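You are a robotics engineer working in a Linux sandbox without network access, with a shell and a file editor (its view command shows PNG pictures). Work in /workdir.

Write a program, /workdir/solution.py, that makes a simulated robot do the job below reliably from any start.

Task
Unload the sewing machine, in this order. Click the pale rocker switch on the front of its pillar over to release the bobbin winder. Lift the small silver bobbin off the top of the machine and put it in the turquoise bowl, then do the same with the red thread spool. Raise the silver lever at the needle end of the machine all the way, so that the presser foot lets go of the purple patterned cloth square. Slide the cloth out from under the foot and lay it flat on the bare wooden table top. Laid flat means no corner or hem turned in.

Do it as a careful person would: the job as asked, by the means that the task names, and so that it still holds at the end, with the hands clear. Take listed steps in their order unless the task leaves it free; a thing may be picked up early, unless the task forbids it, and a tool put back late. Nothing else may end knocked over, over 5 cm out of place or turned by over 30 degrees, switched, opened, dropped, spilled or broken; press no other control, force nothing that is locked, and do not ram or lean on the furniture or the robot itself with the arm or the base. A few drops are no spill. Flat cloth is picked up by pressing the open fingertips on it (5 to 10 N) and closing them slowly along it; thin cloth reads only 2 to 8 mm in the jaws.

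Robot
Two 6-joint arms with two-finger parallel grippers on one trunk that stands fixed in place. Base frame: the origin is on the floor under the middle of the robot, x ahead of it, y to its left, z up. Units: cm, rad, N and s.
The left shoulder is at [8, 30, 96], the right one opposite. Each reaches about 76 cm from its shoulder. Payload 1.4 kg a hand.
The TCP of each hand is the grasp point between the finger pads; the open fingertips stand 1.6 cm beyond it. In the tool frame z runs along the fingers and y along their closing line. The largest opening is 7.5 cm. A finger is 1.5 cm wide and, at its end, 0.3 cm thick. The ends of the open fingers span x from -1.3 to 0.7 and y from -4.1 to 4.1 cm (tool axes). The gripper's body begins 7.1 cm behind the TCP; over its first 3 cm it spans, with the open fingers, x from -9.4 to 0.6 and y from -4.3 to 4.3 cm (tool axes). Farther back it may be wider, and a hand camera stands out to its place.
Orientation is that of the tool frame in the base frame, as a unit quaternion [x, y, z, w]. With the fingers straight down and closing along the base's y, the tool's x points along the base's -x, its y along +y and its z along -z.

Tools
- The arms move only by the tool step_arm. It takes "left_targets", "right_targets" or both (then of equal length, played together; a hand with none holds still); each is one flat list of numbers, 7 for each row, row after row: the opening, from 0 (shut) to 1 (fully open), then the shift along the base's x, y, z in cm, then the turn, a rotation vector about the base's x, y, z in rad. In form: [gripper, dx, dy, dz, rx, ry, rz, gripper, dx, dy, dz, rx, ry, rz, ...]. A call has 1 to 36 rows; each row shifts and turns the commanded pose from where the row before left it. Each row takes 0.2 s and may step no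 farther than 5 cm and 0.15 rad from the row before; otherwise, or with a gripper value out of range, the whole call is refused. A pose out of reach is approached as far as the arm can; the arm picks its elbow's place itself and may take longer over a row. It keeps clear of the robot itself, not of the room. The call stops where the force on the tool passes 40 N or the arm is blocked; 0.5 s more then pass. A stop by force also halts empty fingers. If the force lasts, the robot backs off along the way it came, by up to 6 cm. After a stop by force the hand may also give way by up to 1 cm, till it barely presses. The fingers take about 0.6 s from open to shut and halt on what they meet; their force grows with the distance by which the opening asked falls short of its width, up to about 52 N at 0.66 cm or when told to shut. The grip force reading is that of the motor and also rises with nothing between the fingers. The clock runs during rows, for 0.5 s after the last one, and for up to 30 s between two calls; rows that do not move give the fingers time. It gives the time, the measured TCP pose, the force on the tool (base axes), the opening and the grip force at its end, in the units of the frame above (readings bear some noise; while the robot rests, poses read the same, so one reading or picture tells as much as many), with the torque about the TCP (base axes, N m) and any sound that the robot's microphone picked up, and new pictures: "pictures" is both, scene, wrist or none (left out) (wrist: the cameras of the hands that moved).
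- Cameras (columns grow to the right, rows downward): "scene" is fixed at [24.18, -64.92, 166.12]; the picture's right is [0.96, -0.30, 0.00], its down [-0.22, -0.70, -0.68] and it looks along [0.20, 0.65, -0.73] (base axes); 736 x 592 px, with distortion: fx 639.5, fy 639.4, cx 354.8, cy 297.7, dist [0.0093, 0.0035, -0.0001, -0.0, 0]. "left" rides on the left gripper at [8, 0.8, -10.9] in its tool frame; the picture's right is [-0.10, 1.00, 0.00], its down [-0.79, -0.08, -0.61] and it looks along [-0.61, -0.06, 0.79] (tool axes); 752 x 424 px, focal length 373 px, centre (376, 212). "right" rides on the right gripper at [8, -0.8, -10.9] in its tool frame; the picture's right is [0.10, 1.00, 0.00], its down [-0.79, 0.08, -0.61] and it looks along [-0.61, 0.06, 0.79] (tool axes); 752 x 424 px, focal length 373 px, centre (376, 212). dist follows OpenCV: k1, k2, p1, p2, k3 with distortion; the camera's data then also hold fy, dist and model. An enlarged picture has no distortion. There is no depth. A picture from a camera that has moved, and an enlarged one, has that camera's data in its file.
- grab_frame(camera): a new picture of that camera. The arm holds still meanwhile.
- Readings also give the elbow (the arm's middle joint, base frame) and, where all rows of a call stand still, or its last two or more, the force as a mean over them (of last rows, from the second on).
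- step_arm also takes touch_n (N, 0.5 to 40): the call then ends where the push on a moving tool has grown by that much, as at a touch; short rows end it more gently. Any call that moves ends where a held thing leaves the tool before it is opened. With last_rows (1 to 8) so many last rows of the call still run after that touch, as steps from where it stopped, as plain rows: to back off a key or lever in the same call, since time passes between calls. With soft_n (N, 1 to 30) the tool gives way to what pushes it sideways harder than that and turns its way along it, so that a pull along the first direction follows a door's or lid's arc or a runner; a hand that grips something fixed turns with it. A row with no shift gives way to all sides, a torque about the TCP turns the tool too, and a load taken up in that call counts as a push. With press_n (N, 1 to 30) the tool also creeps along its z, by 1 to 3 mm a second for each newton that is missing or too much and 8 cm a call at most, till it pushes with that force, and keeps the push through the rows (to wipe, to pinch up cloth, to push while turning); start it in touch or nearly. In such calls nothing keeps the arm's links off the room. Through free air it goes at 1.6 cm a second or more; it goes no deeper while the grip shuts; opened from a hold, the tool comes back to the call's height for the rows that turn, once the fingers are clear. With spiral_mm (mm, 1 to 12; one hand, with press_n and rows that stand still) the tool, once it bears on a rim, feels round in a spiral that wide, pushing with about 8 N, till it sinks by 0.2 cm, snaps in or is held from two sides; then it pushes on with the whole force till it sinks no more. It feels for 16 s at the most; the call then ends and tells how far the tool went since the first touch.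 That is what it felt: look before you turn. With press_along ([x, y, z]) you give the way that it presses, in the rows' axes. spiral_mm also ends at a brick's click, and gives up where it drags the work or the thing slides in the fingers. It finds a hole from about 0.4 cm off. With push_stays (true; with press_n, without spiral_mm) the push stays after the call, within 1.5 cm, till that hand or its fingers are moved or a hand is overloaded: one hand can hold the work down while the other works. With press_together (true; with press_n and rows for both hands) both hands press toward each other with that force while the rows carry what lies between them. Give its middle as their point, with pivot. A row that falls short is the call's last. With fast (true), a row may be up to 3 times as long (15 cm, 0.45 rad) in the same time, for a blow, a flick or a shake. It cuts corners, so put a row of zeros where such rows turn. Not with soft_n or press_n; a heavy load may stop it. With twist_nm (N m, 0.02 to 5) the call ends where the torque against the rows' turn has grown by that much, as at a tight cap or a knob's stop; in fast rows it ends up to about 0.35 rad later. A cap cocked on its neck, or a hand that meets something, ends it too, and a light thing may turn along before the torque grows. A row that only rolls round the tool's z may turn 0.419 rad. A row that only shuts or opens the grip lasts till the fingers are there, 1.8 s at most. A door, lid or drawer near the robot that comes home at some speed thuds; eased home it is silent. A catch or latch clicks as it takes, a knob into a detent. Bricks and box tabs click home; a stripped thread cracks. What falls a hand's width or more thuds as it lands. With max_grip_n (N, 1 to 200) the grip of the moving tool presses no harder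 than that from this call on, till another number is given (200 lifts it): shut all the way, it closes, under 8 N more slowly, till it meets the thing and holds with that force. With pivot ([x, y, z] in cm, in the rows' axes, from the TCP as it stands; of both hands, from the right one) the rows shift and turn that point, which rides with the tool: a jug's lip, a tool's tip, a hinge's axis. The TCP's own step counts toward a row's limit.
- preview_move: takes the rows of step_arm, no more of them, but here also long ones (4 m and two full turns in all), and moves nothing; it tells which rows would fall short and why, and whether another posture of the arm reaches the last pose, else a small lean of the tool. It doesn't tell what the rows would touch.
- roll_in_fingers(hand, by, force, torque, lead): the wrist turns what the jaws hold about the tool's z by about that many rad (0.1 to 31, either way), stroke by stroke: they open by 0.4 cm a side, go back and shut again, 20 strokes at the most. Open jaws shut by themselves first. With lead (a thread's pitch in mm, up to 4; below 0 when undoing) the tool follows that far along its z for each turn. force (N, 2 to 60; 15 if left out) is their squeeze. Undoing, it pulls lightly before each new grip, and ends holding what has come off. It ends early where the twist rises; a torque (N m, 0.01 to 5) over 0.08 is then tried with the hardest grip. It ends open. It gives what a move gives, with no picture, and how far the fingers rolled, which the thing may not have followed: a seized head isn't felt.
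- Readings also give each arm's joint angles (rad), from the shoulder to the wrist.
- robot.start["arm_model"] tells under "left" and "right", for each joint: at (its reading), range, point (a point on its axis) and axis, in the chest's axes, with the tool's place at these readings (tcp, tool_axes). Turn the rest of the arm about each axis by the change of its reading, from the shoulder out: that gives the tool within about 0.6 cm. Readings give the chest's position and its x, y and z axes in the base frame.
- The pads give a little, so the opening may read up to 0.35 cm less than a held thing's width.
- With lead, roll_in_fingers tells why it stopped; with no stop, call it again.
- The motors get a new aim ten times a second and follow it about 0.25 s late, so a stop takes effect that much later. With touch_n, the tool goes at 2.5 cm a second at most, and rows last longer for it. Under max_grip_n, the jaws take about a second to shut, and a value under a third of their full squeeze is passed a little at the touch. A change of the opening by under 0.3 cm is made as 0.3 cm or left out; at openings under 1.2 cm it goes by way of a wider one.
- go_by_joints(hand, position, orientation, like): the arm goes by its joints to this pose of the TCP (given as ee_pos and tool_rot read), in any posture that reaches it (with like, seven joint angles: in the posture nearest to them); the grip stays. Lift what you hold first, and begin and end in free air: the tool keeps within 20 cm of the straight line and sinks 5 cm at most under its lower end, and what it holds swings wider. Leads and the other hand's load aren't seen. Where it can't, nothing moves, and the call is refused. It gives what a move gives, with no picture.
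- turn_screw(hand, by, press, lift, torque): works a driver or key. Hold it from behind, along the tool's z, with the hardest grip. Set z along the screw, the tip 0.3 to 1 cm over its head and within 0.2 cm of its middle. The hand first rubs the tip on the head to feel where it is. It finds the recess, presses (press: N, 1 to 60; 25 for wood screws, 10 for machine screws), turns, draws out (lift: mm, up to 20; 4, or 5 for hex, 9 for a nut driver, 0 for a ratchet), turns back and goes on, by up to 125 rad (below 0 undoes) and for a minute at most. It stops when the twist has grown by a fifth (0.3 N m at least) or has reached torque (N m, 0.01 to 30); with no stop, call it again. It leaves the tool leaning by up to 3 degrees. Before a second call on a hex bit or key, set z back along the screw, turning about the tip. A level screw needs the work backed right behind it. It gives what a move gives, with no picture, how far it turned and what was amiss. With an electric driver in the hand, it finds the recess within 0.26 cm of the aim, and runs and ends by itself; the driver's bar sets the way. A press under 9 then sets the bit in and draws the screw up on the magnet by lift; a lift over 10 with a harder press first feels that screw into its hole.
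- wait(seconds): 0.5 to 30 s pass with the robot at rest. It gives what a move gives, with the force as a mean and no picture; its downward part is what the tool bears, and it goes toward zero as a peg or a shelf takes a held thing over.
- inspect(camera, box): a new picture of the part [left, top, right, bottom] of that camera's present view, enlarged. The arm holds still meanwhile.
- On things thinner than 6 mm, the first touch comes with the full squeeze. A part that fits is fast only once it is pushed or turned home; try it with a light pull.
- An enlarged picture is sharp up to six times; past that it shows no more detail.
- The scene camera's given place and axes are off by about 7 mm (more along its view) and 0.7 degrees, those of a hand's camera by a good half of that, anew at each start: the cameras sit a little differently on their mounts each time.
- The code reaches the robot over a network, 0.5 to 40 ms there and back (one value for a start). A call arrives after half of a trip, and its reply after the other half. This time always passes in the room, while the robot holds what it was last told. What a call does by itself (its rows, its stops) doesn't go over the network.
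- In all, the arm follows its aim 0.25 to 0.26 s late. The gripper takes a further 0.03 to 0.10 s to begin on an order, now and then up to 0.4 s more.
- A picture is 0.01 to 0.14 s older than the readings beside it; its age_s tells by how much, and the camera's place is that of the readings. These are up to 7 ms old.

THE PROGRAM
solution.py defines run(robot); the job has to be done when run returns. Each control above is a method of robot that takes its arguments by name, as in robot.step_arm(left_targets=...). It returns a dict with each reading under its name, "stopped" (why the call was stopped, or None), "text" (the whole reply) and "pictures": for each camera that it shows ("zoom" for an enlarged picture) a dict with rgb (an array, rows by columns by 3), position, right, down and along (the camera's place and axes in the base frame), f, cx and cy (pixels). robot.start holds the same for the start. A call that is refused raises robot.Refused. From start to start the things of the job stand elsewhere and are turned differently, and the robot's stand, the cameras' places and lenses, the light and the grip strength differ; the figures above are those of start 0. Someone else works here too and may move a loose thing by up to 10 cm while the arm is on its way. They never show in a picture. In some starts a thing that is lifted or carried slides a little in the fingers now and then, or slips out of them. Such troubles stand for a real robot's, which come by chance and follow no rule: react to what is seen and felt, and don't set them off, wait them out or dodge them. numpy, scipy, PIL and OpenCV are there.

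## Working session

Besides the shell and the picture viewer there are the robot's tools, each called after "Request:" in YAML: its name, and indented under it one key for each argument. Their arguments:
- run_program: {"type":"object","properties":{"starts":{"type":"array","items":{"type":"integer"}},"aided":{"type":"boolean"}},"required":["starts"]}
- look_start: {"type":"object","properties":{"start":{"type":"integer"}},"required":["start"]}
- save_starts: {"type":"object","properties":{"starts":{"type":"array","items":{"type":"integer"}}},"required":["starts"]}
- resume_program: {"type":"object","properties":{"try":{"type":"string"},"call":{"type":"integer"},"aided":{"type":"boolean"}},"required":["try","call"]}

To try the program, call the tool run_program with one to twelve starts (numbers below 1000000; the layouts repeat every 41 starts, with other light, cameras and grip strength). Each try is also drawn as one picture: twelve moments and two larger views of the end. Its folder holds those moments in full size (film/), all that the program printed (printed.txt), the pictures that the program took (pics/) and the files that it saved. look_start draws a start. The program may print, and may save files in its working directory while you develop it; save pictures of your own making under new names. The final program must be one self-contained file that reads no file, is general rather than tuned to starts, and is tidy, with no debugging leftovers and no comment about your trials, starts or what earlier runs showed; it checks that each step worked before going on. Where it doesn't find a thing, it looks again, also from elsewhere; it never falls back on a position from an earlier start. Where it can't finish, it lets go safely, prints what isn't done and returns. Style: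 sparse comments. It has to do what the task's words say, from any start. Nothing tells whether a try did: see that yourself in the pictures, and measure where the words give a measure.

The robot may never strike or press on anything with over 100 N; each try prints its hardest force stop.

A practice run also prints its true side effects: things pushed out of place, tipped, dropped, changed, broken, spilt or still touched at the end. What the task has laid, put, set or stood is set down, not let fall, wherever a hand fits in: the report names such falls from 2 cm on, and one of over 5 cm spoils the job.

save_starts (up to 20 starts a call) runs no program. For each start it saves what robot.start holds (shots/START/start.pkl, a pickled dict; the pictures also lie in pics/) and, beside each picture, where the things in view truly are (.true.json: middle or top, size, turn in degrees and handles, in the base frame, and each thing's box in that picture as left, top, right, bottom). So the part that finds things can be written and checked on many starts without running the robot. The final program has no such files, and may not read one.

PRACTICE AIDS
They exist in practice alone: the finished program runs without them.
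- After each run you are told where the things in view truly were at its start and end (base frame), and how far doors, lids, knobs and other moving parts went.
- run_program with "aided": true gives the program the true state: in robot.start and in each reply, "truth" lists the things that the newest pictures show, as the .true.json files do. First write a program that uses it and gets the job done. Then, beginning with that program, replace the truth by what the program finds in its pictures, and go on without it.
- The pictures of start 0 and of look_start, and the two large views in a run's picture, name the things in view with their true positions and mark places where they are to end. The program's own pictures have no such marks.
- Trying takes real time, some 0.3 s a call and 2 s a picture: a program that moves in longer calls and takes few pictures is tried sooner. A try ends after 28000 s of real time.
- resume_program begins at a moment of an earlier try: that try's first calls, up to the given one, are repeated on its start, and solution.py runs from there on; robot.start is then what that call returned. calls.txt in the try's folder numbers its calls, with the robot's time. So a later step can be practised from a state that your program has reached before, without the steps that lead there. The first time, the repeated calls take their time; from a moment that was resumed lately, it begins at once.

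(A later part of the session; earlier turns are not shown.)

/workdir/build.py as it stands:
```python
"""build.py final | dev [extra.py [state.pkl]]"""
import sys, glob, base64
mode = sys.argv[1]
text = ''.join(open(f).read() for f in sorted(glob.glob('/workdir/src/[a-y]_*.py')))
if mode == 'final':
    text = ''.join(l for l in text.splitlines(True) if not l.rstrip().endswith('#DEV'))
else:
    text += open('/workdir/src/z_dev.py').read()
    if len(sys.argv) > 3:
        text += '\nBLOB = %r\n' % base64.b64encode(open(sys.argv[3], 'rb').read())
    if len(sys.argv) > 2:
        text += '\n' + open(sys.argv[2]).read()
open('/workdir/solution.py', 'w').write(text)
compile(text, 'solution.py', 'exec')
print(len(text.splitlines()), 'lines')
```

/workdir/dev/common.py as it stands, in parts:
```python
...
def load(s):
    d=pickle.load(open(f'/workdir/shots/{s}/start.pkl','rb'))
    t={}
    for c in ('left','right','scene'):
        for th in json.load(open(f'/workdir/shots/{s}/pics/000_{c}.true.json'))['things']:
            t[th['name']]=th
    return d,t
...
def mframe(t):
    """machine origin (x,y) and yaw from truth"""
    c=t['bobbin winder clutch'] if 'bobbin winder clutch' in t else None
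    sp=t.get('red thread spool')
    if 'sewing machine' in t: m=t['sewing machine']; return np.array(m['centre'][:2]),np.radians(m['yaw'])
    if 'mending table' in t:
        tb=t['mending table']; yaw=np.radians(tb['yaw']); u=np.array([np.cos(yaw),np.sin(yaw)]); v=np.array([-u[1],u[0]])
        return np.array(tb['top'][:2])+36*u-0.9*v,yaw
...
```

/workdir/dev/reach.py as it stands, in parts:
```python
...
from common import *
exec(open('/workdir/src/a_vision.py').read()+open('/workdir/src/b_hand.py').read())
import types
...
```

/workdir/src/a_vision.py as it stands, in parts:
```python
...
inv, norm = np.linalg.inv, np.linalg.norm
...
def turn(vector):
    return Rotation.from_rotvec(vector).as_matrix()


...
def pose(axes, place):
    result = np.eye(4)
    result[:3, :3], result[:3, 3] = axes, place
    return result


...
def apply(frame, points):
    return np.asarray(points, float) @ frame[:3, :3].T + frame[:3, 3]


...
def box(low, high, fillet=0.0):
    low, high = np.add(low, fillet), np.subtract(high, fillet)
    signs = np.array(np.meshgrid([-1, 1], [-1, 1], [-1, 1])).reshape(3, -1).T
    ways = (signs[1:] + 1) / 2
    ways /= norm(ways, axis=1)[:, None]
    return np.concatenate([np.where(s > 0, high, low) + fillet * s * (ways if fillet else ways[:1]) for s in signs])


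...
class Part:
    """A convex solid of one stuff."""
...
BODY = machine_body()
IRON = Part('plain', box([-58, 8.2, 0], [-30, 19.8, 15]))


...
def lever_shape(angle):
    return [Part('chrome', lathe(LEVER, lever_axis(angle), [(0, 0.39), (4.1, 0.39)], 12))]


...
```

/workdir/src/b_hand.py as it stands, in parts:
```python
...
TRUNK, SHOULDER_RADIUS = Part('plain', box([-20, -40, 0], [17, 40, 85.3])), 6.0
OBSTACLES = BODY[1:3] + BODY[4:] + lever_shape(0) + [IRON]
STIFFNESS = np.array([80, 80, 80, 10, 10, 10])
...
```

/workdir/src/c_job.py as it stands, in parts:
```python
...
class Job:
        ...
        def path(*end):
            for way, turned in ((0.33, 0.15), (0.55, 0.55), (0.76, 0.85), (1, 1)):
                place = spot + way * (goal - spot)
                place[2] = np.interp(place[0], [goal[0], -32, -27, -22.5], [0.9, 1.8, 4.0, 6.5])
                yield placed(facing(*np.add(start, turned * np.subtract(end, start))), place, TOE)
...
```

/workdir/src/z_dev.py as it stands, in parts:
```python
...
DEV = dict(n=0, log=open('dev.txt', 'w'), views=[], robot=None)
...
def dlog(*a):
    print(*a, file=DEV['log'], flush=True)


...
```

```bash
cd /workdir && cat src/c_job.py
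```

```text
# ----------------------------------------------------------------- the job

BARE_TABLE = np.array([-32.0, -6.0, 0.0])
REST = {'left': pose(facing(-80, 70), [27, 34, 106]), 'right': pose(facing(-130, 70), [26, -50, 104])}


class Bobbin:
    name, width, length, lying = 'bobbin', 2.0, 1.15, 0.9
    grasp, on_tool, opening, within = BOBBIN_CUP + Z * 0.35, np.array([0.7, 0, 0.3]), 3.6, 0.2
    held, below, ahead = box([-0.2, -1.2, -1], [1.8, 1.2, 1.6]), 1.5, 0.0
    truth = 'bobbin'  #DEV

    @staticmethod
    def shows(darkness, _):
        return darkness > 0.4


class Spool:
    name, width, length, lying = 'spool', 2.85, 4.25, 1.5
    grasp, on_tool, opening, within = SPOOL_CUP + Z * 0.8, np.array([0.7, 0, 0.2]), 5.5, 0.35
    held, below, ahead = box([-2.2, -1.7, -1.6], [3.2, 1.7, 2]), 2.7, -0.4
    truth = 'red thread spool'  #DEV

    @staticmethod
    def shows(_, warm_area):
        return warm_area > 6


class Job:
    def __init__(self, robot):
        self.robot = robot
        self.left, self.right = Hand(robot, 'left'), Hand(robot, 'right')
        self.tilt, self.lever, self.on_top = ROCKER_TILT, LEVER_DOWN, {'spool', 'bobbin'}
        self.bowl, self.cloth, self.pinches, self.spreads = None, FOOT, 0, 0

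    @property
    def parts(self):
        loose = spool_shape() * ('spool' in self.on_top) + bobbin_shape() * ('bobbin' in self.on_top)
        return BODY + rocker_shape(self.tilt) + lever_shape(self.lever) + loose

    def scene(self):
        view = View(self.robot.grab_frame(camera='scene')['pictures']['scene'])
        view.free[view.cover(self.left.silhouette() + self.right.silhouette())] = 0
        return view

    def first_views(self):
        """Pictures of the room from one place after another, each with how far its camera may be tilted."""
        for hand in (self.left, self.right):
            hand.move(shift(Z * 11) @ hand.tool, REST[hand.side], within=1.5)
        self.right.calibrate()
        yield self.scene(), 0.8
        for swing in (-70, -110):
            self.right.move(pose(facing(swing, 70), [28, -20, 104]), within=1.5)
            yield self.scene(), 0.8
            yield self.right.picture(), 2.5

    def find_machine(self):
        best = 0.45
        for view, tilt in self.first_views():
            machine, support = find_machine(view, self.parts, tilt)
            dlog('machine', None if machine is None else machine[:3, 3], 'q', support)  #DEV
            dev_save(view, 'scene', self.parts if machine is not None else ())  #DEV
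            if support > best:
                best, found, self.bowl = support, machine, find_bowl(view, self.parts)
            if best > 0.65:
                break
        if best == 0.45:
            raise Unfinished('it is in none of the pictures')
        self.left.machine = self.right.machine = found
        return True

    def face_machine(self):
        def overview(swing, pitch):
            return [pose(facing(swing, pitch), [5, -19, 24])]
        self.right.move(*overview(*self.right.choose([(-15, 35), (-25, 35), (-15, 50), (0, 60)], overview)), within=1.5)

    def take_bearings(self):
        hand = self.right
        self.face_machine()
        hand.calibrate()
        if not hand.look(self.parts).fitted:
            return False
        self.before = self.survey(), self.bowl
        return self.bowl is not None

    def survey(self, held=()):
        """Pictures from above of the table round the machine; the bowl is placed anew by them."""
        hand, views = self.right, []
        if not held:
            hand.opening = FULL_WIDTH
        for point in ([22, -10, 0], [-20, -10, 0], [4, -14, 0]):
            swing = hand.bearing(point)
            hand.watch(point, 42, [(swing / 2, 100), (swing, 100), (swing / 2, 90), (swing, 90), (swing, 80)])
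            views.append(hand.look(self.parts, held))
            bowl = find_bowl(views[-1], self.parts)
            dlog('  bowl', bowl)  #DEV
            if bowl is not None:
                self.bowl = bowl
        return views

    def click_rocker(self):
        hand, face = self.right, ROCKER + [0, -0.8, 1.1]
        axes = facing(0.5 * hand.bearing(face), 0)
        far, near, through = (placed(axes, face - axes[:, 2] * gap, TIP) for gap in (4, 0.8, -0.4))
        if 'click' not in hand.heard:
            hand.opening = 0
            hand.move(shift([-2, -6, 1]) @ far, far)
            hand.look(self.parts)
            if not hand.guide(near, self.parts, 0.2):
                return False
            hand.travel(through, pace=0.4, free=False)
            for force in (4, 7, 10, 13, 17, 21, 26, 32):
                if 'click' in hand.heard or hand.lean(axes[:, 2] * force):
                    break
            hand.lean(np.zeros(3))
        hand.move(far)
        if 'click' in hand.heard:
            self.tilt = -ROCKER_TILT
        return self.tilt < 0

    def unload(self, thing):
        if self.right.holding:
            return self.put_in_bowl(thing)
        if thing.name in self.on_top:
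            return self.lift_off(thing) and self.put_in_bowl(thing)
        self.right.move(self.way_into_bowl(thing)[0], within=1.5)
        return self.sees_in_bowl(thing) or (self.pick_up(thing) and self.put_in_bowl(thing))

    def lift_off(self, thing):
        hand = self.right

        def poses(swing, pitch, deep):
            axes, grasp = facing(swing, pitch), thing.grasp + Z * max(0, -0.012 * pitch)
            return [placed(axes, grasp + Z * up, thing.on_tool + Z * (deep + back)) for up, back in ((1, 7), (1, 3), (0.8, 0), (0, 0))]
        options = [(-20, 5, 0), (-28, 0, 0), (-28, -5, 0), (-30, -5, 0.4), (-32, -10, 0.4), (-32, -10, 0.7), (-32, -15, 0.8)]
        far, near, above, around = poses(*hand.choose(options, poses, 0.17))
        hand.opening = thing.opening
        hand.move(shift([0, -5, 0]) @ far, far, within=1.0)
        hand.look(self.parts)
        if not (hand.guide(near, self.parts, 0.3) and hand.guide(above, self.parts, 0.25)):
            hand.move(far)
            return False
        for _ in range(4):
            hand.guide(around, self.parts, thing.within)
            width = hand.grip(0, max_grip_n=25)
            if abs(width - thing.width) < 0.35:
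                break
            hand.grip(thing.opening)
            around = shift(Z * (0.2 if width > thing.width else -0.2)) @ around
        else:
            self.on_top.discard(thing.name)
            hand.move(above, far)
            return False
        hand.holding = 0.5
        dev_state(self, 'gripped')  #DEV
        for force in (2, 4, 6, 8, 11, 15, 20):
            hand.lean(Z * force, steady=force > 2)
            if hand.tool[2, 3] > around[2, 3] + 2.2:
                break
        hand.unwind()
        self.on_top.discard(thing.name)
        dev_truth(self, thing.truth)  #DEV
        hand.travel(pose(facing(-20, 10), [around[0, 3] - 3, -11, 30]))
        return True

    def pick_up(self, thing):
        """Find a thing that has slipped by what has changed round the machine, and take it from above."""
        hand, (earlier, old_bowl) = self.right, self.before
        views, bowl = self.survey(), bowl_shape(self.bowl)
        hidden = [part.points for part in BODY[4:] + lever_shape(self.lever) + bowl_shape(old_bowl) + bowl]
        found = [find_fallen(*pair, thing.lying, hidden) for pair in zip(views, earlier) if pair[0].fitted]
        strength, spot = max(found, key=lambda item: item[0], default=(0, None))
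        dlog('  FALLEN', found)  #DEV
        dev_truth(self, thing.truth, 'turquoise bowl')  #DEV
        if strength < 0.13:
            self.on_top.add(thing.name)  # it may have dropped back on its pin
            return False
        hand.opening, swing = max(thing.width, thing.length) + 2.6, hand.bearing(spot)

        def poses(swing, pitch):
            axes = facing(swing, pitch)
            return [placed(axes, spot + Z * up - axes[:, 2] * back, TIP + X * 0.15) for up, back in ((5, 6), (2, 2), (0.35, 0))]
        options = [(swing + more, pitch) for more in (0, 25, -25, 50, -50, 75, -75) for pitch in (70, 85, 55, 45)]
        far, near, around = poses(*hand.choose(options, poses, 0.05, OBSTACLES + bowl))
        hand.move(far, within=1.5)
        hand.guide(near, self.parts, 0.4, 2, bowl)
        hand.guide(around, self.parts, 0.25, 3, bowl)
        width = hand.grip(0, max_grip_n=25)
        if min(abs(width - thing.width), abs(width - thing.length)) < 0.17:
            hand.holding = 0.5
        else:
            hand.grip(min(width + 3, FULL_WIDTH))
        hand.travel(near, far)
        return hand.holding > 0

    def way_into_bowl(self, thing):
        """Poses from above the bowl down to where the thing lies on its floor."""
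        def poses(swing, pitch):
            axes, ahead = facing(swing, pitch), facing(swing, 0)[:, 2]
            return [pose(axes, self.bowl + Z * up - ahead * back)
                    for up, back in ((BOWL_HEIGHT + 6, 3), (BOWL_HEIGHT + 2.5, 0), (BOWL_FLOOR + thing.below, -thing.ahead))]
        swing = self.right.bearing(self.bowl)
        return poses(*self.right.choose([(swing, pitch) for pitch in (70, 60, 50, 45)], poses))

    def put_in_bowl(self, thing):
        hand, held, way = self.right, [thing.held], self.way_into_bowl(thing)
        hand.move(way[0], within=1.5)
        for stage in range(3):
            if stage:
                hand.travel(way[stage], pace=1.5, free=stage == 1)
            view, last = hand.look(self.parts, held, bowl_shape(self.bowl)), self.bowl
            bowl = find_bowl(view, self.parts) if stage < 2 else None
            dlog('  bowl', bowl)  #DEV
            self.bowl = last if bowl is None else bowl
            if norm(self.bowl - last) > 2 or not shows_bowl(view, self.bowl):
                hand.travel(shift(Z * max(1, BOWL_HEIGHT + 6 - hand.tool[2, 3])) @ hand.tool)
                if bowl is None:
                    self.survey(held)
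                return False
            way = shift(self.bowl - last) @ way
        hand.release(hand.width + 1.2)
        hand.move(way[1], way[0], within=1.5)
        dev_truth(self, thing.truth, 'turquoise bowl')  #DEV
        return self.sees_in_bowl(thing)

    def sees_in_bowl(self, thing):
        view = self.right.look(self.parts, (), bowl_shape(self.bowl))
        bowl = find_bowl(view, self.parts)
        dlog('  bowl after', bowl)  #DEV
        self.bowl = self.bowl if bowl is None else bowl
        dlog('  CONTENTS', bowl_contents(view, self.bowl))  #DEV
        return shows_bowl(view, self.bowl) and thing.shows(*bowl_contents(view, self.bowl))

    def raise_lever(self):
        """Grip the rod from the front left, clear of the tension knob, and roll it up to its stop."""
        hand = self.right

        def holding(ahead, angle, back=0.0):
            across = np.cross(ahead, lever_axis(angle))
            across /= norm(across)
            return placed(np.c_[np.cross(across, ahead), across, ahead], LEVER + 3.4 * lever_axis(angle), Z * (0.6 + back))

        def poses(swing, pitch):
            ahead = facing(swing, pitch)[:, 2]
            return [holding(ahead, *place) for place in ((self.lever, 6), (self.lever, 2.5), (self.lever, 0), (-4, 0), (0, 5))]
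        far, near, around, _, _ = poses(*hand.choose([(-38, 3), (-38, 0), (-35, 5), (-35, 0)], poses, 0.12))
        hand.opening = 3.0
        if norm(hand.error(far)[0]) > 10:
            hand.travel(pose(facing(-25, 25, 20), [-12, -18, 19]), shift([0, -4, 2]) @ far)
        hand.move(far, within=1.0)
        hand.look(self.parts)
        hand.guide(near, self.parts, 0.3)
        hand.guide(around, self.parts, 0.25)
        held, angle = abs(hand.grip(0, max_grip_n=40) - LEVER_THICK) < 0.35, self.lever
        dev_state(self, 'lever gripped')  #DEV
        for step in ([max(self.lever - 4, 4)] + [4] * 8) * held:
            stopped = hand.travel(*[holding(around[:3, 2], angle - part * step) for part in (0.25, 0.5, 0.75, 1)], pace=0.8, free=False)
            angle, before = np.degrees(np.arctan(-hand.tool[0, 1] / hand.tool[2, 1])), angle
            held = hand.width > 0.5
            dlog('   angle', angle, 'M', hand.machine[:3, :3].T @ hand.reply['right_moment'])  #DEV
            if stopped or not held or angle > before - (2.5 if angle < -1.5 else 1.3):
                break
        hand.grip(3.0)
        if held and angle < 8:
            hand.travel(shift(Z * 1.3) @ holding(around[:3, 2], 0), pace=0.5, free=False)
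            hand.lean(Z * 3)
            hand.lean(np.zeros(3))
            angle = 0
        self.lever = np.clip(angle, 0, LEVER_DOWN)
        hand.travel(shift(Z * 0.5) @ holding(around[:3, 2], self.lever, 5), pace=1.5)
        self.lever = find_lever(hand.look(self.parts), self.lever)
        dlog('  LEVER', self.lever)  #DEV
        dev_truth(self, 'presser foot lever', 'presser foot')  #DEV
        if self.lever == 0:
            self.park(hand)
        return self.lever == 0

    def park(self, hand):
        tool = hand.tool
        hand.move(pose(facing(-25, 35), [tool[0, 3], tool[1, 3] - 8, 24]), hand.placing(REST[hand.side]), within=1.5)

    def see_cloth(self):
        """Points all over the cloth, seen whole from above."""
        hand = self.left
        hand.opening = FULL_WIDTH
        for swing, elsewhere in ((-30, [-24, -4, 2]), (-10, [-36, -8, 0]), (-45, FOOT), (0, [-24, -12, 0]), (-20, FOOT), (-30, FOOT)):
            hand.watch(self.cloth, 36, [(swing + more, pitch) for pitch in (85, 75, 65, 55) for more in (0, -15)])
            if len(hand.shots) < 4:
                hand.calibrate()
                hand.grip(FULL_WIDTH)
            view = hand.look(self.parts)
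            cloth = find_cloth(view) if view.fitted else None
            watched, self.cloth = self.cloth, elsewhere if cloth is None else cloth.mean(0)
            if cloth is not None and norm(self.cloth - watched) < 5:
                c = corners_of(cloth)  #DEV
                dev_save(view, 'cloth', marks=np.r_[c, [pinch_spot(cloth)]])  #DEV
                dlog('  CLOTH', c.round(1).tolist(), 'sides', norm(c - np.roll(c, 1, 0), axis=1), 'spot', pinch_spot(cloth))  #DEV
                return cloth
        raise Unfinished('the cloth is not to be seen')

    def lay_cloth(self):
        if not self.left.shots:
            self.left.calibrate()
        cloth = self.see_cloth()
        dev_truth(self, 'unsewn pot holder')  #DEV
        if BODY[1].distance(cloth * [1, 1, 0] + Z * 2).min() < 0.8:
            self.draw_cloth(cloth)
        elif lies_flat(cloth):
            hand = self.left
            hand.move(hand.placing(REST[hand.side]), within=1.5)
            return True
        else:
            self.spread_cloth(cloth)
        return False

    def take_cloth(self, grasp):
        """Set the fingertips on the cloth and pinch it, a little harder each time."""
        hand, back = self.left, -grasp[:3, 2]
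        hand.move(shift(Z * 4 + back * 5) @ grasp, shift(Z * 2 + back * 2) @ grasp)
        hand.look(self.parts)
        hand.guide(shift(Z) @ grasp, self.parts, 0.3, 3)
        if norm(hand.error(shift(Z) @ grasp)[0]) > 0.8:
            return False
        hand.travel(grasp, free=False)
        self.pinches += 1
        return hand.pinch(min(7 + self.pinches, 10)) > 0.1

    def carry_cloth(self, cloth, grasp, *path):
        """Take the cloth along the poses and spread the pinch out at the last."""
        hand = self.left
        held = self.take_cloth(grasp)
        dev_state(self, 'pinched')  #DEV
        for target in path:
            if not held or hand.travel(target, pace=1.0, free=False):
                break
            held, self.cloth = hand.width > 0.1, cloth.mean(0) + (target - grasp)[:3, 3]
            dev_cloth(self)  #DEV
        else:
            hand.smooth(3.5)
        hand.release(4.5)
        hand.travel(shift(Z * 3 - hand.tool[:3, 2] * 3) @ hand.tool)

    def draw_cloth(self, cloth):
        """Draw the cloth down onto the table by its front left corner."""
        hand, spot = self.left, pinch_spot(cloth)
        hand.opening = 4.0
        start = hand.choose([(-50, pitch) for pitch in ((50, 40, 35, 30, 25, 22) if spot[2] > 4 else (58, 65, 75, 50))],
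                            lambda *angles: [placed(facing(*angles), spot, TOE)], 0.12, OBSTACLES[2:])
        goal = np.array([np.clip(spot[0] - 6, -41, -37), -7, 0])

        def path(*end):
            for way, turned in ((0.33, 0.15), (0.55, 0.55), (0.76, 0.85), (1, 1)):
                place = spot + way * (goal - spot)
                place[2] = np.interp(place[0], [goal[0], -32, -27, -22.5], [0.9, 1.8, 4.0, 6.5])
                yield placed(facing(*np.add(start, turned * np.subtract(end, start))), place, TOE)
        end = hand.choose([(swing, pitch) for swing in (-75, -65, -50) for pitch in (58, 65, 75, 85)],
                          lambda *angles: list(path(*angles)))
        self.carry_cloth(cloth, placed(facing(*start), spot, TOE), *path(*end))

    def spread_cloth(self, cloth):
        """Lift the cloth by the middle of a hem, so that it hangs open, and lay it down again."""
        hand, hems = self.left, whole_hems(cloth)
        hand.opening, first, self.spreads = 3.5, self.spreads % 2, self.spreads + 1

        def poses(hem, pitch):
            middle, out = hems[hem]
            spot, swing = middle - 2.3 * out, (np.degrees(np.arctan2(out[1], out[0])) + 150) % 180 - 150
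            places = spot, spot + Z * 7, BARE_TABLE - 5 * out + Z * 12, BARE_TABLE + 5.5 * out + Z * 0.9
            return [placed(facing(swing, pitch), place, TOE) for place in places]
        options = [(hem, pitch) for hem in (first, 1 - first, 2) for pitch in (70, 80, 90, 60)]
        dlog('  HEMS', hems)  #DEV
        self.carry_cloth(cloth, *poses(*hand.choose(options, poses, 0.06, OBSTACLES)))

    def persist(self, step, *args):
        """Try a step again until it has been seen to work."""
        blocks = 0
        for _ in range(8):
            try:
                if step(*args):
                    return
                dlog('RETRY')  #DEV
            except Slipped:
                dlog('SLIPPED')  #DEV
                continue
            except Blocked:
                dlog('BLOCKED')  #DEV
                for hand in (self.left, self.right):
                    if hand.reply['stopped']:
                        hand.back_off()
                blocks += 1
                if blocks > 1:
                    raise Unfinished('something is in the way')
        raise Unfinished('it failed again and again')

    def let_go(self):
        """Set down what is still held, away from the bowl, and take the hands clear."""
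        hand = self.right
        if hand.holding:
            spot = max(np.array([[-15, -16, 2.2], [2, -16, 2.2]]), key=lambda place: norm(place - self.bowl))
            axes, hand.holding = facing(hand.bearing(spot), 55), 0.0
            if not hand.travel(pose(axes, spot + Z * 10), free=False):
                hand.travel(pose(axes, spot), pace=1.5, free=False)
        for hand in (self.left, self.right):
            if hand.clearance([hand.tool], BODY + lever_shape(self.lever)) < 4:
                hand.release(min(hand.width + 1.5, FULL_WIDTH))
                hand.back_off()


def run(robot):
    job = Job(robot)
    steps = [('find the sewing machine', job.find_machine),
             ('find the bowl', job.take_bearings),
             ('click the rocker switch', job.click_rocker),
             ('put the bobbin in the bowl', job.unload, Bobbin),
             ('put the spool in the bowl', job.unload, Spool),
             ('raise the lever', job.raise_lever),
             ('lay the cloth on the table', job.lay_cloth)]
    steps = steps[dev_start(job):]  #DEV
    try:
        while steps:
            job.persist(*steps[0][1:])
            steps.pop(0)
            dev_state(job, str(7 - len(steps)))  #DEV
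    except (Unfinished, robot.Refused) as reason:
        print('Could not %s: %s.' % (steps[0][0], reason))
        print('Not done: %s.' % ', '.join(step[0] for step in steps))
        job.let_go()
```

```bash
cd /workdir && cat src/z_dev.py; cat dev/x14.py; cat dev/t32.py; cat dev/res.sh dev/cl.sh dev/rec.sh dev/sum.py
```

```text
import time, os
DEV = dict(n=0, log=open('dev.txt', 'w'), views=[], robot=None)
np.set_printoptions(precision=2, suppress=True, linewidth=200)


def dlog(*a):
    print(*a, file=DEV['log'], flush=True)


def dev_step(hand, steps, options):
    r = hand.reply
    total = np.sum(steps, 0)
    sound = [l for l in r['text'].splitlines() if 'sound' in l.lower() or 'hear' in l.lower()]
    t = hand.tool
    dlog('t%.1f' % r['time'], hand.side[0], len(steps), 'd', total[:3], '%.0f' % np.degrees(norm(total[3:])), {k: np.round(v, 1).tolist() for k, v in options.items()} or '', '->', t[:3, 3],
         'pitch %.0f' % np.degrees(-np.arcsin(t[2, 2])), 'w', hand.width, 'g', r[hand.side + '_finger_force'], 'F', hand.machine[:3, :3].T @ r[hand.side + '_contact_force'], r['stopped'] or '', *sound)
    more = [l for l in r['text'].splitlines() if not l.startswith(('left_', 'right_', 'chest', 'time', 'right joints', 'left joints', 'heard', 'stopped', 'stops so far'))]
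    if more:
        dlog('   TEXT', more)


def dev_save(view, name, parts=(), frame=None, marks=()):
    DEV['n'] += 1
    im = np.ascontiguousarray((255 * (view.raw / 255.) ** 0.75).astype(np.uint8))
    if len(parts):
        for p in Edges(view, view.frame if frame is None else frame, parts, (), 4).pixels:
            cv2.circle(im, tuple(p.round().astype(int)), 0, (0, 255, 0), -1)
    for p in marks:
        cv2.circle(im, tuple(np.clip(view.project(p), -999, 9999).round().astype(int)), 3, (255, 255, 0), 1)
    if view.size[0] == 752:
        im = np.ascontiguousarray(im[::-1, ::-1])
    cv2.putText(im, '%d %s' % (DEV['n'], name), (4, 16), 0, 0.55, (255, 255, 0), 2)
    cv2.imwrite('v%03d.jpg' % DEV['n'], im[..., ::-1], [1, 92])
    with open('v%03d.pkl' % DEV['n'], 'wb') as f:
        pickle.dump(dict(png=cv2.imencode('.png', view.raw)[1], f=view.f, centre=view.centre, given=view.given, frame=view.frame, free=np.packbits(view.free), name=name), f)
    return DEV['n']


def dev_look(hand, view, parts, support, before):
    n = dev_save(view, 'q%.2f' % support, parts)
    dlog('  look v%d q %.2f' % (n, support), 'moved', hand.tool[:3, 3] - before[:3, 3], 'joints', np.degrees(hand.faults[:6]).round(1), 'at', hand.tool[:3, 3])


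def dev_mount(hand, shots, mount, support):
    for view, parts in shots:
        n = dev_save(view, 'mount %.2f' % support, parts, mount)
    o = offset(mount, hand.given_mount, hand.given_mount[:3, 3])
    dlog('  mount v%d q %.2f' % (n, support), o[:3], np.degrees(o[3:]))


def dev_truth(job, *names):
    if 'truth' not in job.robot.start and BLOB is None:
        return
    r = job.robot.grab_frame(camera='scene')
    dev_save(View(r['pictures']['scene']), 'scene')
    t = r.get('truth')
    if not t:
        return
    t = {x['name']: x for x in (t if isinstance(t, list) else t['things'])}
    if 'sewing machine' in t:
        m = t['sewing machine']
        DEV['M'] = pose(turn(Z * np.radians(m['yaw'])), np.r_[m['centre'][:2], 76])
    M = DEV.get('M', job.right.machine)
    for name in names:
        for k, x in t.items():
            if name == k:
                dlog('  TRUTH', k, apply(inv(M), x['centre']), {a: x[a] for a in ('now', 'tilt', 'lies_open', 'top_z') if a in x}, apply(inv(M), x['own_corners']).round(1).tolist() if 'own_corners' in x else '')


def dev_pack(v):
    return dict(jpg=cv2.imencode('.png', v.raw)[1], f=v.f, centre=v.centre, given=v.given, frame=v.frame, free=np.packbits(v.free))


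def dev_unpack(d):
    g = d['given']
    v = View(dict(rgb=cv2.imdecode(d['jpg'], 1), f=d['f'], cx=d['centre'][0] + .5, cy=d['centre'][1] + .5, right=g[:3, 0], down=g[:3, 1], along=g[:3, 2], position=g[:3, 3]))
    v.frame, v.free = d['frame'], np.unpackbits(d['free'])[:v.free.size].reshape(v.free.shape)
    return v


def dev_state(job, name):
    if name.isdigit():
        DEV['step'] = int(name)
    hands = {h.side: {k: v for k, v in h.__dict__.items() if k not in ('robot', 'reply', 'arm', 'shots')} for h in (job.left, job.right)}
    arms = {h.side: h.arm.__dict__ for h in (job.left, job.right)}
    rest = {k: v for k, v in job.__dict__.items() if k not in ('robot', 'left', 'right', 'before') and not isinstance(v, (View, Hand))}
    before = [dev_pack(v) for v in getattr(job, 'before', [[]])[0]]
    DEV['states'] = DEV.get('states', 0) + 1
    name = name if not os.path.exists('state_%s.pkl' % name) else '%s%d' % (name, DEV['states'])
    pickle.dump(dict(hands=hands, arms=arms, rest=rest, M=DEV.get('M'), step=DEV.get('step', 0), before=before), open('state_%s.pkl' % name, 'wb'))
    dlog('=== STATE', name, 'time', job.right.reply['time'], job.left.reply['time'])


BLOB = None


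def dev_start(job):
    if BLOB is None:
        return 0
    import base64
    s = pickle.loads(base64.b64decode(BLOB))
    job.__dict__.update(s['rest'])
    job.before = [dev_unpack(d) for d in s['before']], job.bowl
    for side in ('left', 'right'):
        h = getattr(job, side)
        h.__dict__.update(s['hands'][side])
        h.arm.__dict__.update(s['arms'][side])
    if s['M'] is not None:
        DEV['M'] = s['M']
    DEV['step'] = s['step']
    return s['step']


class Hand(Hand):
    def __init__(self, robot, side):
        if BLOB is None:
            return super().__init__(robot, side)
        self.robot, self.arm, self.reply, self.shots = robot, Arm.__new__(Arm), dict(time=0, stopped=None), []


def dev_cloth(job):
    pass
AT = [-34, -6, 0.7]
#VAR
def run(robot):
    job = Job(robot)
    dev_start(job)
    hand = job.left
    hand.note(robot.start)
    hand.unwind()
    hand.shots = [0] * 4
    job.cloth = np.array(AT)
    try:
        job.persist(job.lay_cloth)
    except Unfinished as e:
        print(e)
from lib import *
import types
def hands(s):
    d,t=load(s); o,yaw=mframe(t); r=types.SimpleNamespace(start=d)
    H={k:Hand(r,k) for k in('left','right')}
    for h in H.values(): h.machine=pose(turn(Z*yaw),np.r_[o,76])
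    return H,t
LAY=[0,1,4,6,8,27,40,23,30]
def rate(h,point,dist,angles):
    out=[]
    for a in angles:
        T=[placed(facing(*a), point, apply(h.mount, dist * (Z - 0.28 * Y)))]
        out.append((min(h.clearance(T,OBSTACLES)/10,h.slack(*T)),a))
        if out[-1][0]>0.2: break
    return max(out)
if __name__=='__main__':
  for s in LAY:
    H,t=hands(s); h=H['left']
    print(s,h.machine[:2,3])
    for point in (FOOT,np.array([-13,-2,6]),[-24,-4,2],[-31,-3,0.7],[-36,-8,0],[-24,-12,0]):
        print('   ',np.array(point),' '.join('%5.2f %-10s'%rate(h,np.array(point,float),36,[(sw + more, pitch) for pitch in (85, 75, 65) for more in (0, -15)]) for sw in (-30,-10,-45,0,-20)))
#!/bin/bash
# res.sh RUN STATE [xN] : build for resuming, print the call number
cd /workdir
python3 build.py dev dev/${3:-x0}.py runs/$1/state_$2.pkl
t=$(grep -a "=== STATE $2 time" runs/$1/dev.txt | tail -1 | awk '{print ($(NF-1)>$NF)?$(NF-1):$NF}')
grep -a -A2 " $t s" runs/$1/calls.txt
#!/bin/bash
d=$(ls -d /workdir/runs/* | tail -1); echo $d
grep -a -E "TRUTH unsewn|FLAT|chose" $d/dev.txt | tail -${1:-8} | sed "s/TRUTH unsewn pot holder//; s/'lies_open'://; s/'top_z'://" | cut -c1-170
grep -a -E "FALLEN|TRUTH (b|r)|CONTENTS|RETRY|SLIP|BLOCK|max_grip|DONE" runs/$1*/dev.txt | sed 's/np.float[0-9]*//g; s/array//g; s/  */ /g' | cut -c1-170 | head -${2:-40}
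import sys,glob,re
for r in sorted(glob.glob(f'/workdir/runs/{sys.argv[1]}_start*'),key=lambda r:int(r.split('start')[1])):
    t=open(r+'/dev.txt',errors='ignore').read(); out=[]; stage=0
    qs=[float(x) for x in re.findall(r'look v\d+ q (\S+)',t)]
    for l in t.splitlines():
        m=re.match(r'=== STATE (\d) ',l)
        if m: out.append('|')
        if l.startswith(('SLIPPED','BLOCKED','RETRY')): out.append(l[0])
        if 'max_grip_n' in l and "'max_grip_n': 200" not in l or "'max_grip_n': 200" in l: out.append(re.search(r' w (\S+)',l)[1])
        if 'stopped in row' in l: out.append('<'+('left' if 'left the tool' in l else 'force' if 'force on' in l else 'blocked')+'>')
        if 'heard' in l: out.append('*'+l.split('heard:')[1].strip())
        if l.startswith('  FLAT'): out.append('F%.1f/%.2f/%.2f'%tuple(map(float,l.split()[1:4])))
        if l.startswith('  LEVER'): out.append('L'+l.split()[1][:3])
        if l.startswith('  turquoise'): out.append('t'+l.split()[1][2:4])
    print(r.split('start')[1],'q<%.2f'%min(qs or [0]),' '.join(out))
```

View /workdir/start0/pics/000_scene.png

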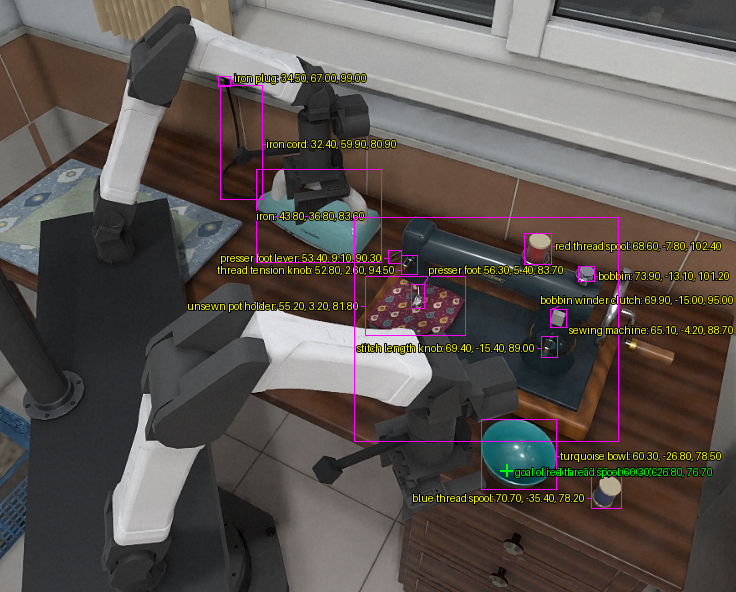

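```bash
cd /workdir && cat dev/lib.py && python3 - <<'E'
import sys; sys.path.insert(0,'dev')
from lib import *
import collections
D=collections.defaultdict(list)
for s in range(41):
    d,t=load(s); o,yaw=mframe(t); M=pose(turn(Z*yaw),np.r_[o,76])
    for k,x in t.items():
        if 'centre' in x: D[k].append(apply(inv(M),x['centre']))
for k,v in D.items():
    v=np.array(v); print('%-28s'%k,len(v),v.min(0).round(1),v.max(0).round(1))
E
```

```text
import sys,glob,time; sys.path.insert(0,'/workdir/dev')
from common import *
exec(''.join(l for f in sorted(glob.glob('/workdir/src/[a-y]_*.py')) for l in open(f) if not (l.rstrip().endswith('#DEV') and ('dlog' in l or 'dev_' in l))))
np.set_printoptions(precision=2,suppress=True,linewidth=200)
def rv(run,n):
    d=pickle.load(open(sorted(glob.glob(f'/workdir/runs/{run}*'),key=len)[0]+f'/v{n:03d}.pkl','rb'))
    g=d['given']; rgb=cv2.imdecode(d['png'],1)
    v=View(dict(rgb=rgb,f=d['f'],cx=d['centre'][0]+.5,cy=d['centre'][1]+.5,right=g[:3,0],down=g[:3,1],along=g[:3,2],position=g[:3,3]))
    v.frame=d['frame']; v.free=np.unpackbits(d['free'])[:v.free.size].reshape(v.free.shape); v.name=d['name']; return v
def draw(v,parts,frame=None,z=1,crop=None,name='',others=()):
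    im=cv2.resize(gam(v.raw,0.75),None,fx=z,fy=z,interpolation=cv2.INTER_CUBIC)
    if len(parts):
        E=Edges(v,v.frame if frame is None else frame,parts,others,4)
        if len(E):
            m,s=E.match(3)
            for p,a,b in zip(E.pixels,m,s): cv2.circle(im,tuple(((p+.5)*z-.5).round().astype(int)),1,(0,255,0) if abs(a)<1.5 and b>0.3 else (255,0,255),-1)
    if v.size[0]==752: im=im[::-1,::-1]
    if crop: im=im[int(crop[1]*z):int(crop[3]*z),int(crop[0]*z):int(crop[2]*z)]
    return label(im,name)
def unpack(d):
    g = d['given']
    v = View(dict(rgb=cv2.imdecode(d['jpg'], 1), f=d['f'], cx=d['centre'][0] + .5, cy=d['centre'][1] + .5, right=g[:3, 0], down=g[:3, 1], along=g[:3, 2], position=g[:3, 3]))
    v.frame, v.free = d['frame'], np.unpackbits(d['free'])[:v.free.size].reshape(v.free.shape)
    return v
def state(run,name):
    s=pickle.load(open(f'/workdir/runs/{run}/state_{name}.pkl','rb')); s['before']=[unpack(d) for d in s['before']]; return s
bobbin winder clutch         41 [11.  -4.3 19. ] [11.  -4.2 19. ]
bobbin                       41 [12.4 -0.1 25.2] [12.6  0.  25.2]
turquoise bowl               41 [ -3.8 -21.8   2.5] [ 16.4 -18.2   2.5]
red thread spool             41 [ 4.9 -0.1 26.4] [ 5.   0.1 26.4]
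presser foot lever           38 [-17.8   1.   14.3] [-17.7   1.2  14.3]
unsewn pot holder            41 [-12.3  -1.8   5.8] [-12.2  -1.6   5.8]
iron heat dial               40 [-42.6  13.9   7.9] [-42.4  14.    7.9]
iron                         40 [-44.1  13.9   7.6] [-44.   14.    7.6]
presser foot                 40 [-13.1   0.5   7.7] [-12.9   0.6   7.7]
thread tension knob          40 [-13.6  -3.9  18.5] [-13.4  -3.8  18.5]
iron cord                    37 [-68.5  22.1   4.9] [-68.4  22.2   4.9]
blue thread spool            34 [ 26.  -18.1   2.2] [ 26.  -18.    2.2]
stitch length knob           35 [10.9 -4.9 13. ] [11.  -4.7 13. ]
sewing machine               36 [-0.  -0.  12.7] [ 0.   0.  12.7]
iron plug                    11 [-72.1  28.7  23. ] [-72.   28.8  23. ]
creased tea towel            12 [-81.7  -8.1   1.5] [-81.7  -8.    1.5]
table ironing board          12 [-82.   -8.1   0.7] [-82.   -8.    0.7]
thread drawer                17 [ 17.  -10.7 -13.2] [ 17.  -10.6 -13.2]
sewing machine flywheel      16 [17.5 -0.1 20.5] [17.5  0.1 20.5]
sewing machine crank         3 [24.  -0.1 15.2] [24.  -0.1 15.2]
```

```bash
cd /workdir && python3 - <<'E'
import re
p='src/c_job.py'; t=open(p).read()
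t=t.replace("for _ in range(8):\n            try:","for _ in range(10):\n            try:")
t=t.replace("    except (Unfinished, robot.Refused) as reason:\n        print('Could not","    except Exception as reason:\n        dlog(__import__('traceback').format_exc())  #DEV\n        print('Could not")
open(p,'w').write(t)
p='src/a_vision.py'; t=open(p).read()
t=t.replace("IRON = Part('plain', box([-58, 8.2, 0], [-30, 19.8, 15]))\n","")
open(p,'w').write(t)
p='src/b_hand.py'; t=open(p).read()
t=t.replace("OBSTACLES = BODY[1:3] + BODY[4:] + lever_shape(0) + [IRON]","BACK_OF_TABLE = Part('plain', box([-58, 8.2, 0], [-30, 19.8, 15]))\nOBSTACLES = BODY[1:3] + BODY[4:] + lever_shape(0) + [BACK_OF_TABLE]")
open(p,'w').write(t)
E
grep -n IRON src/*.py; python3 build.py dev
```

```text
1464 lines
```

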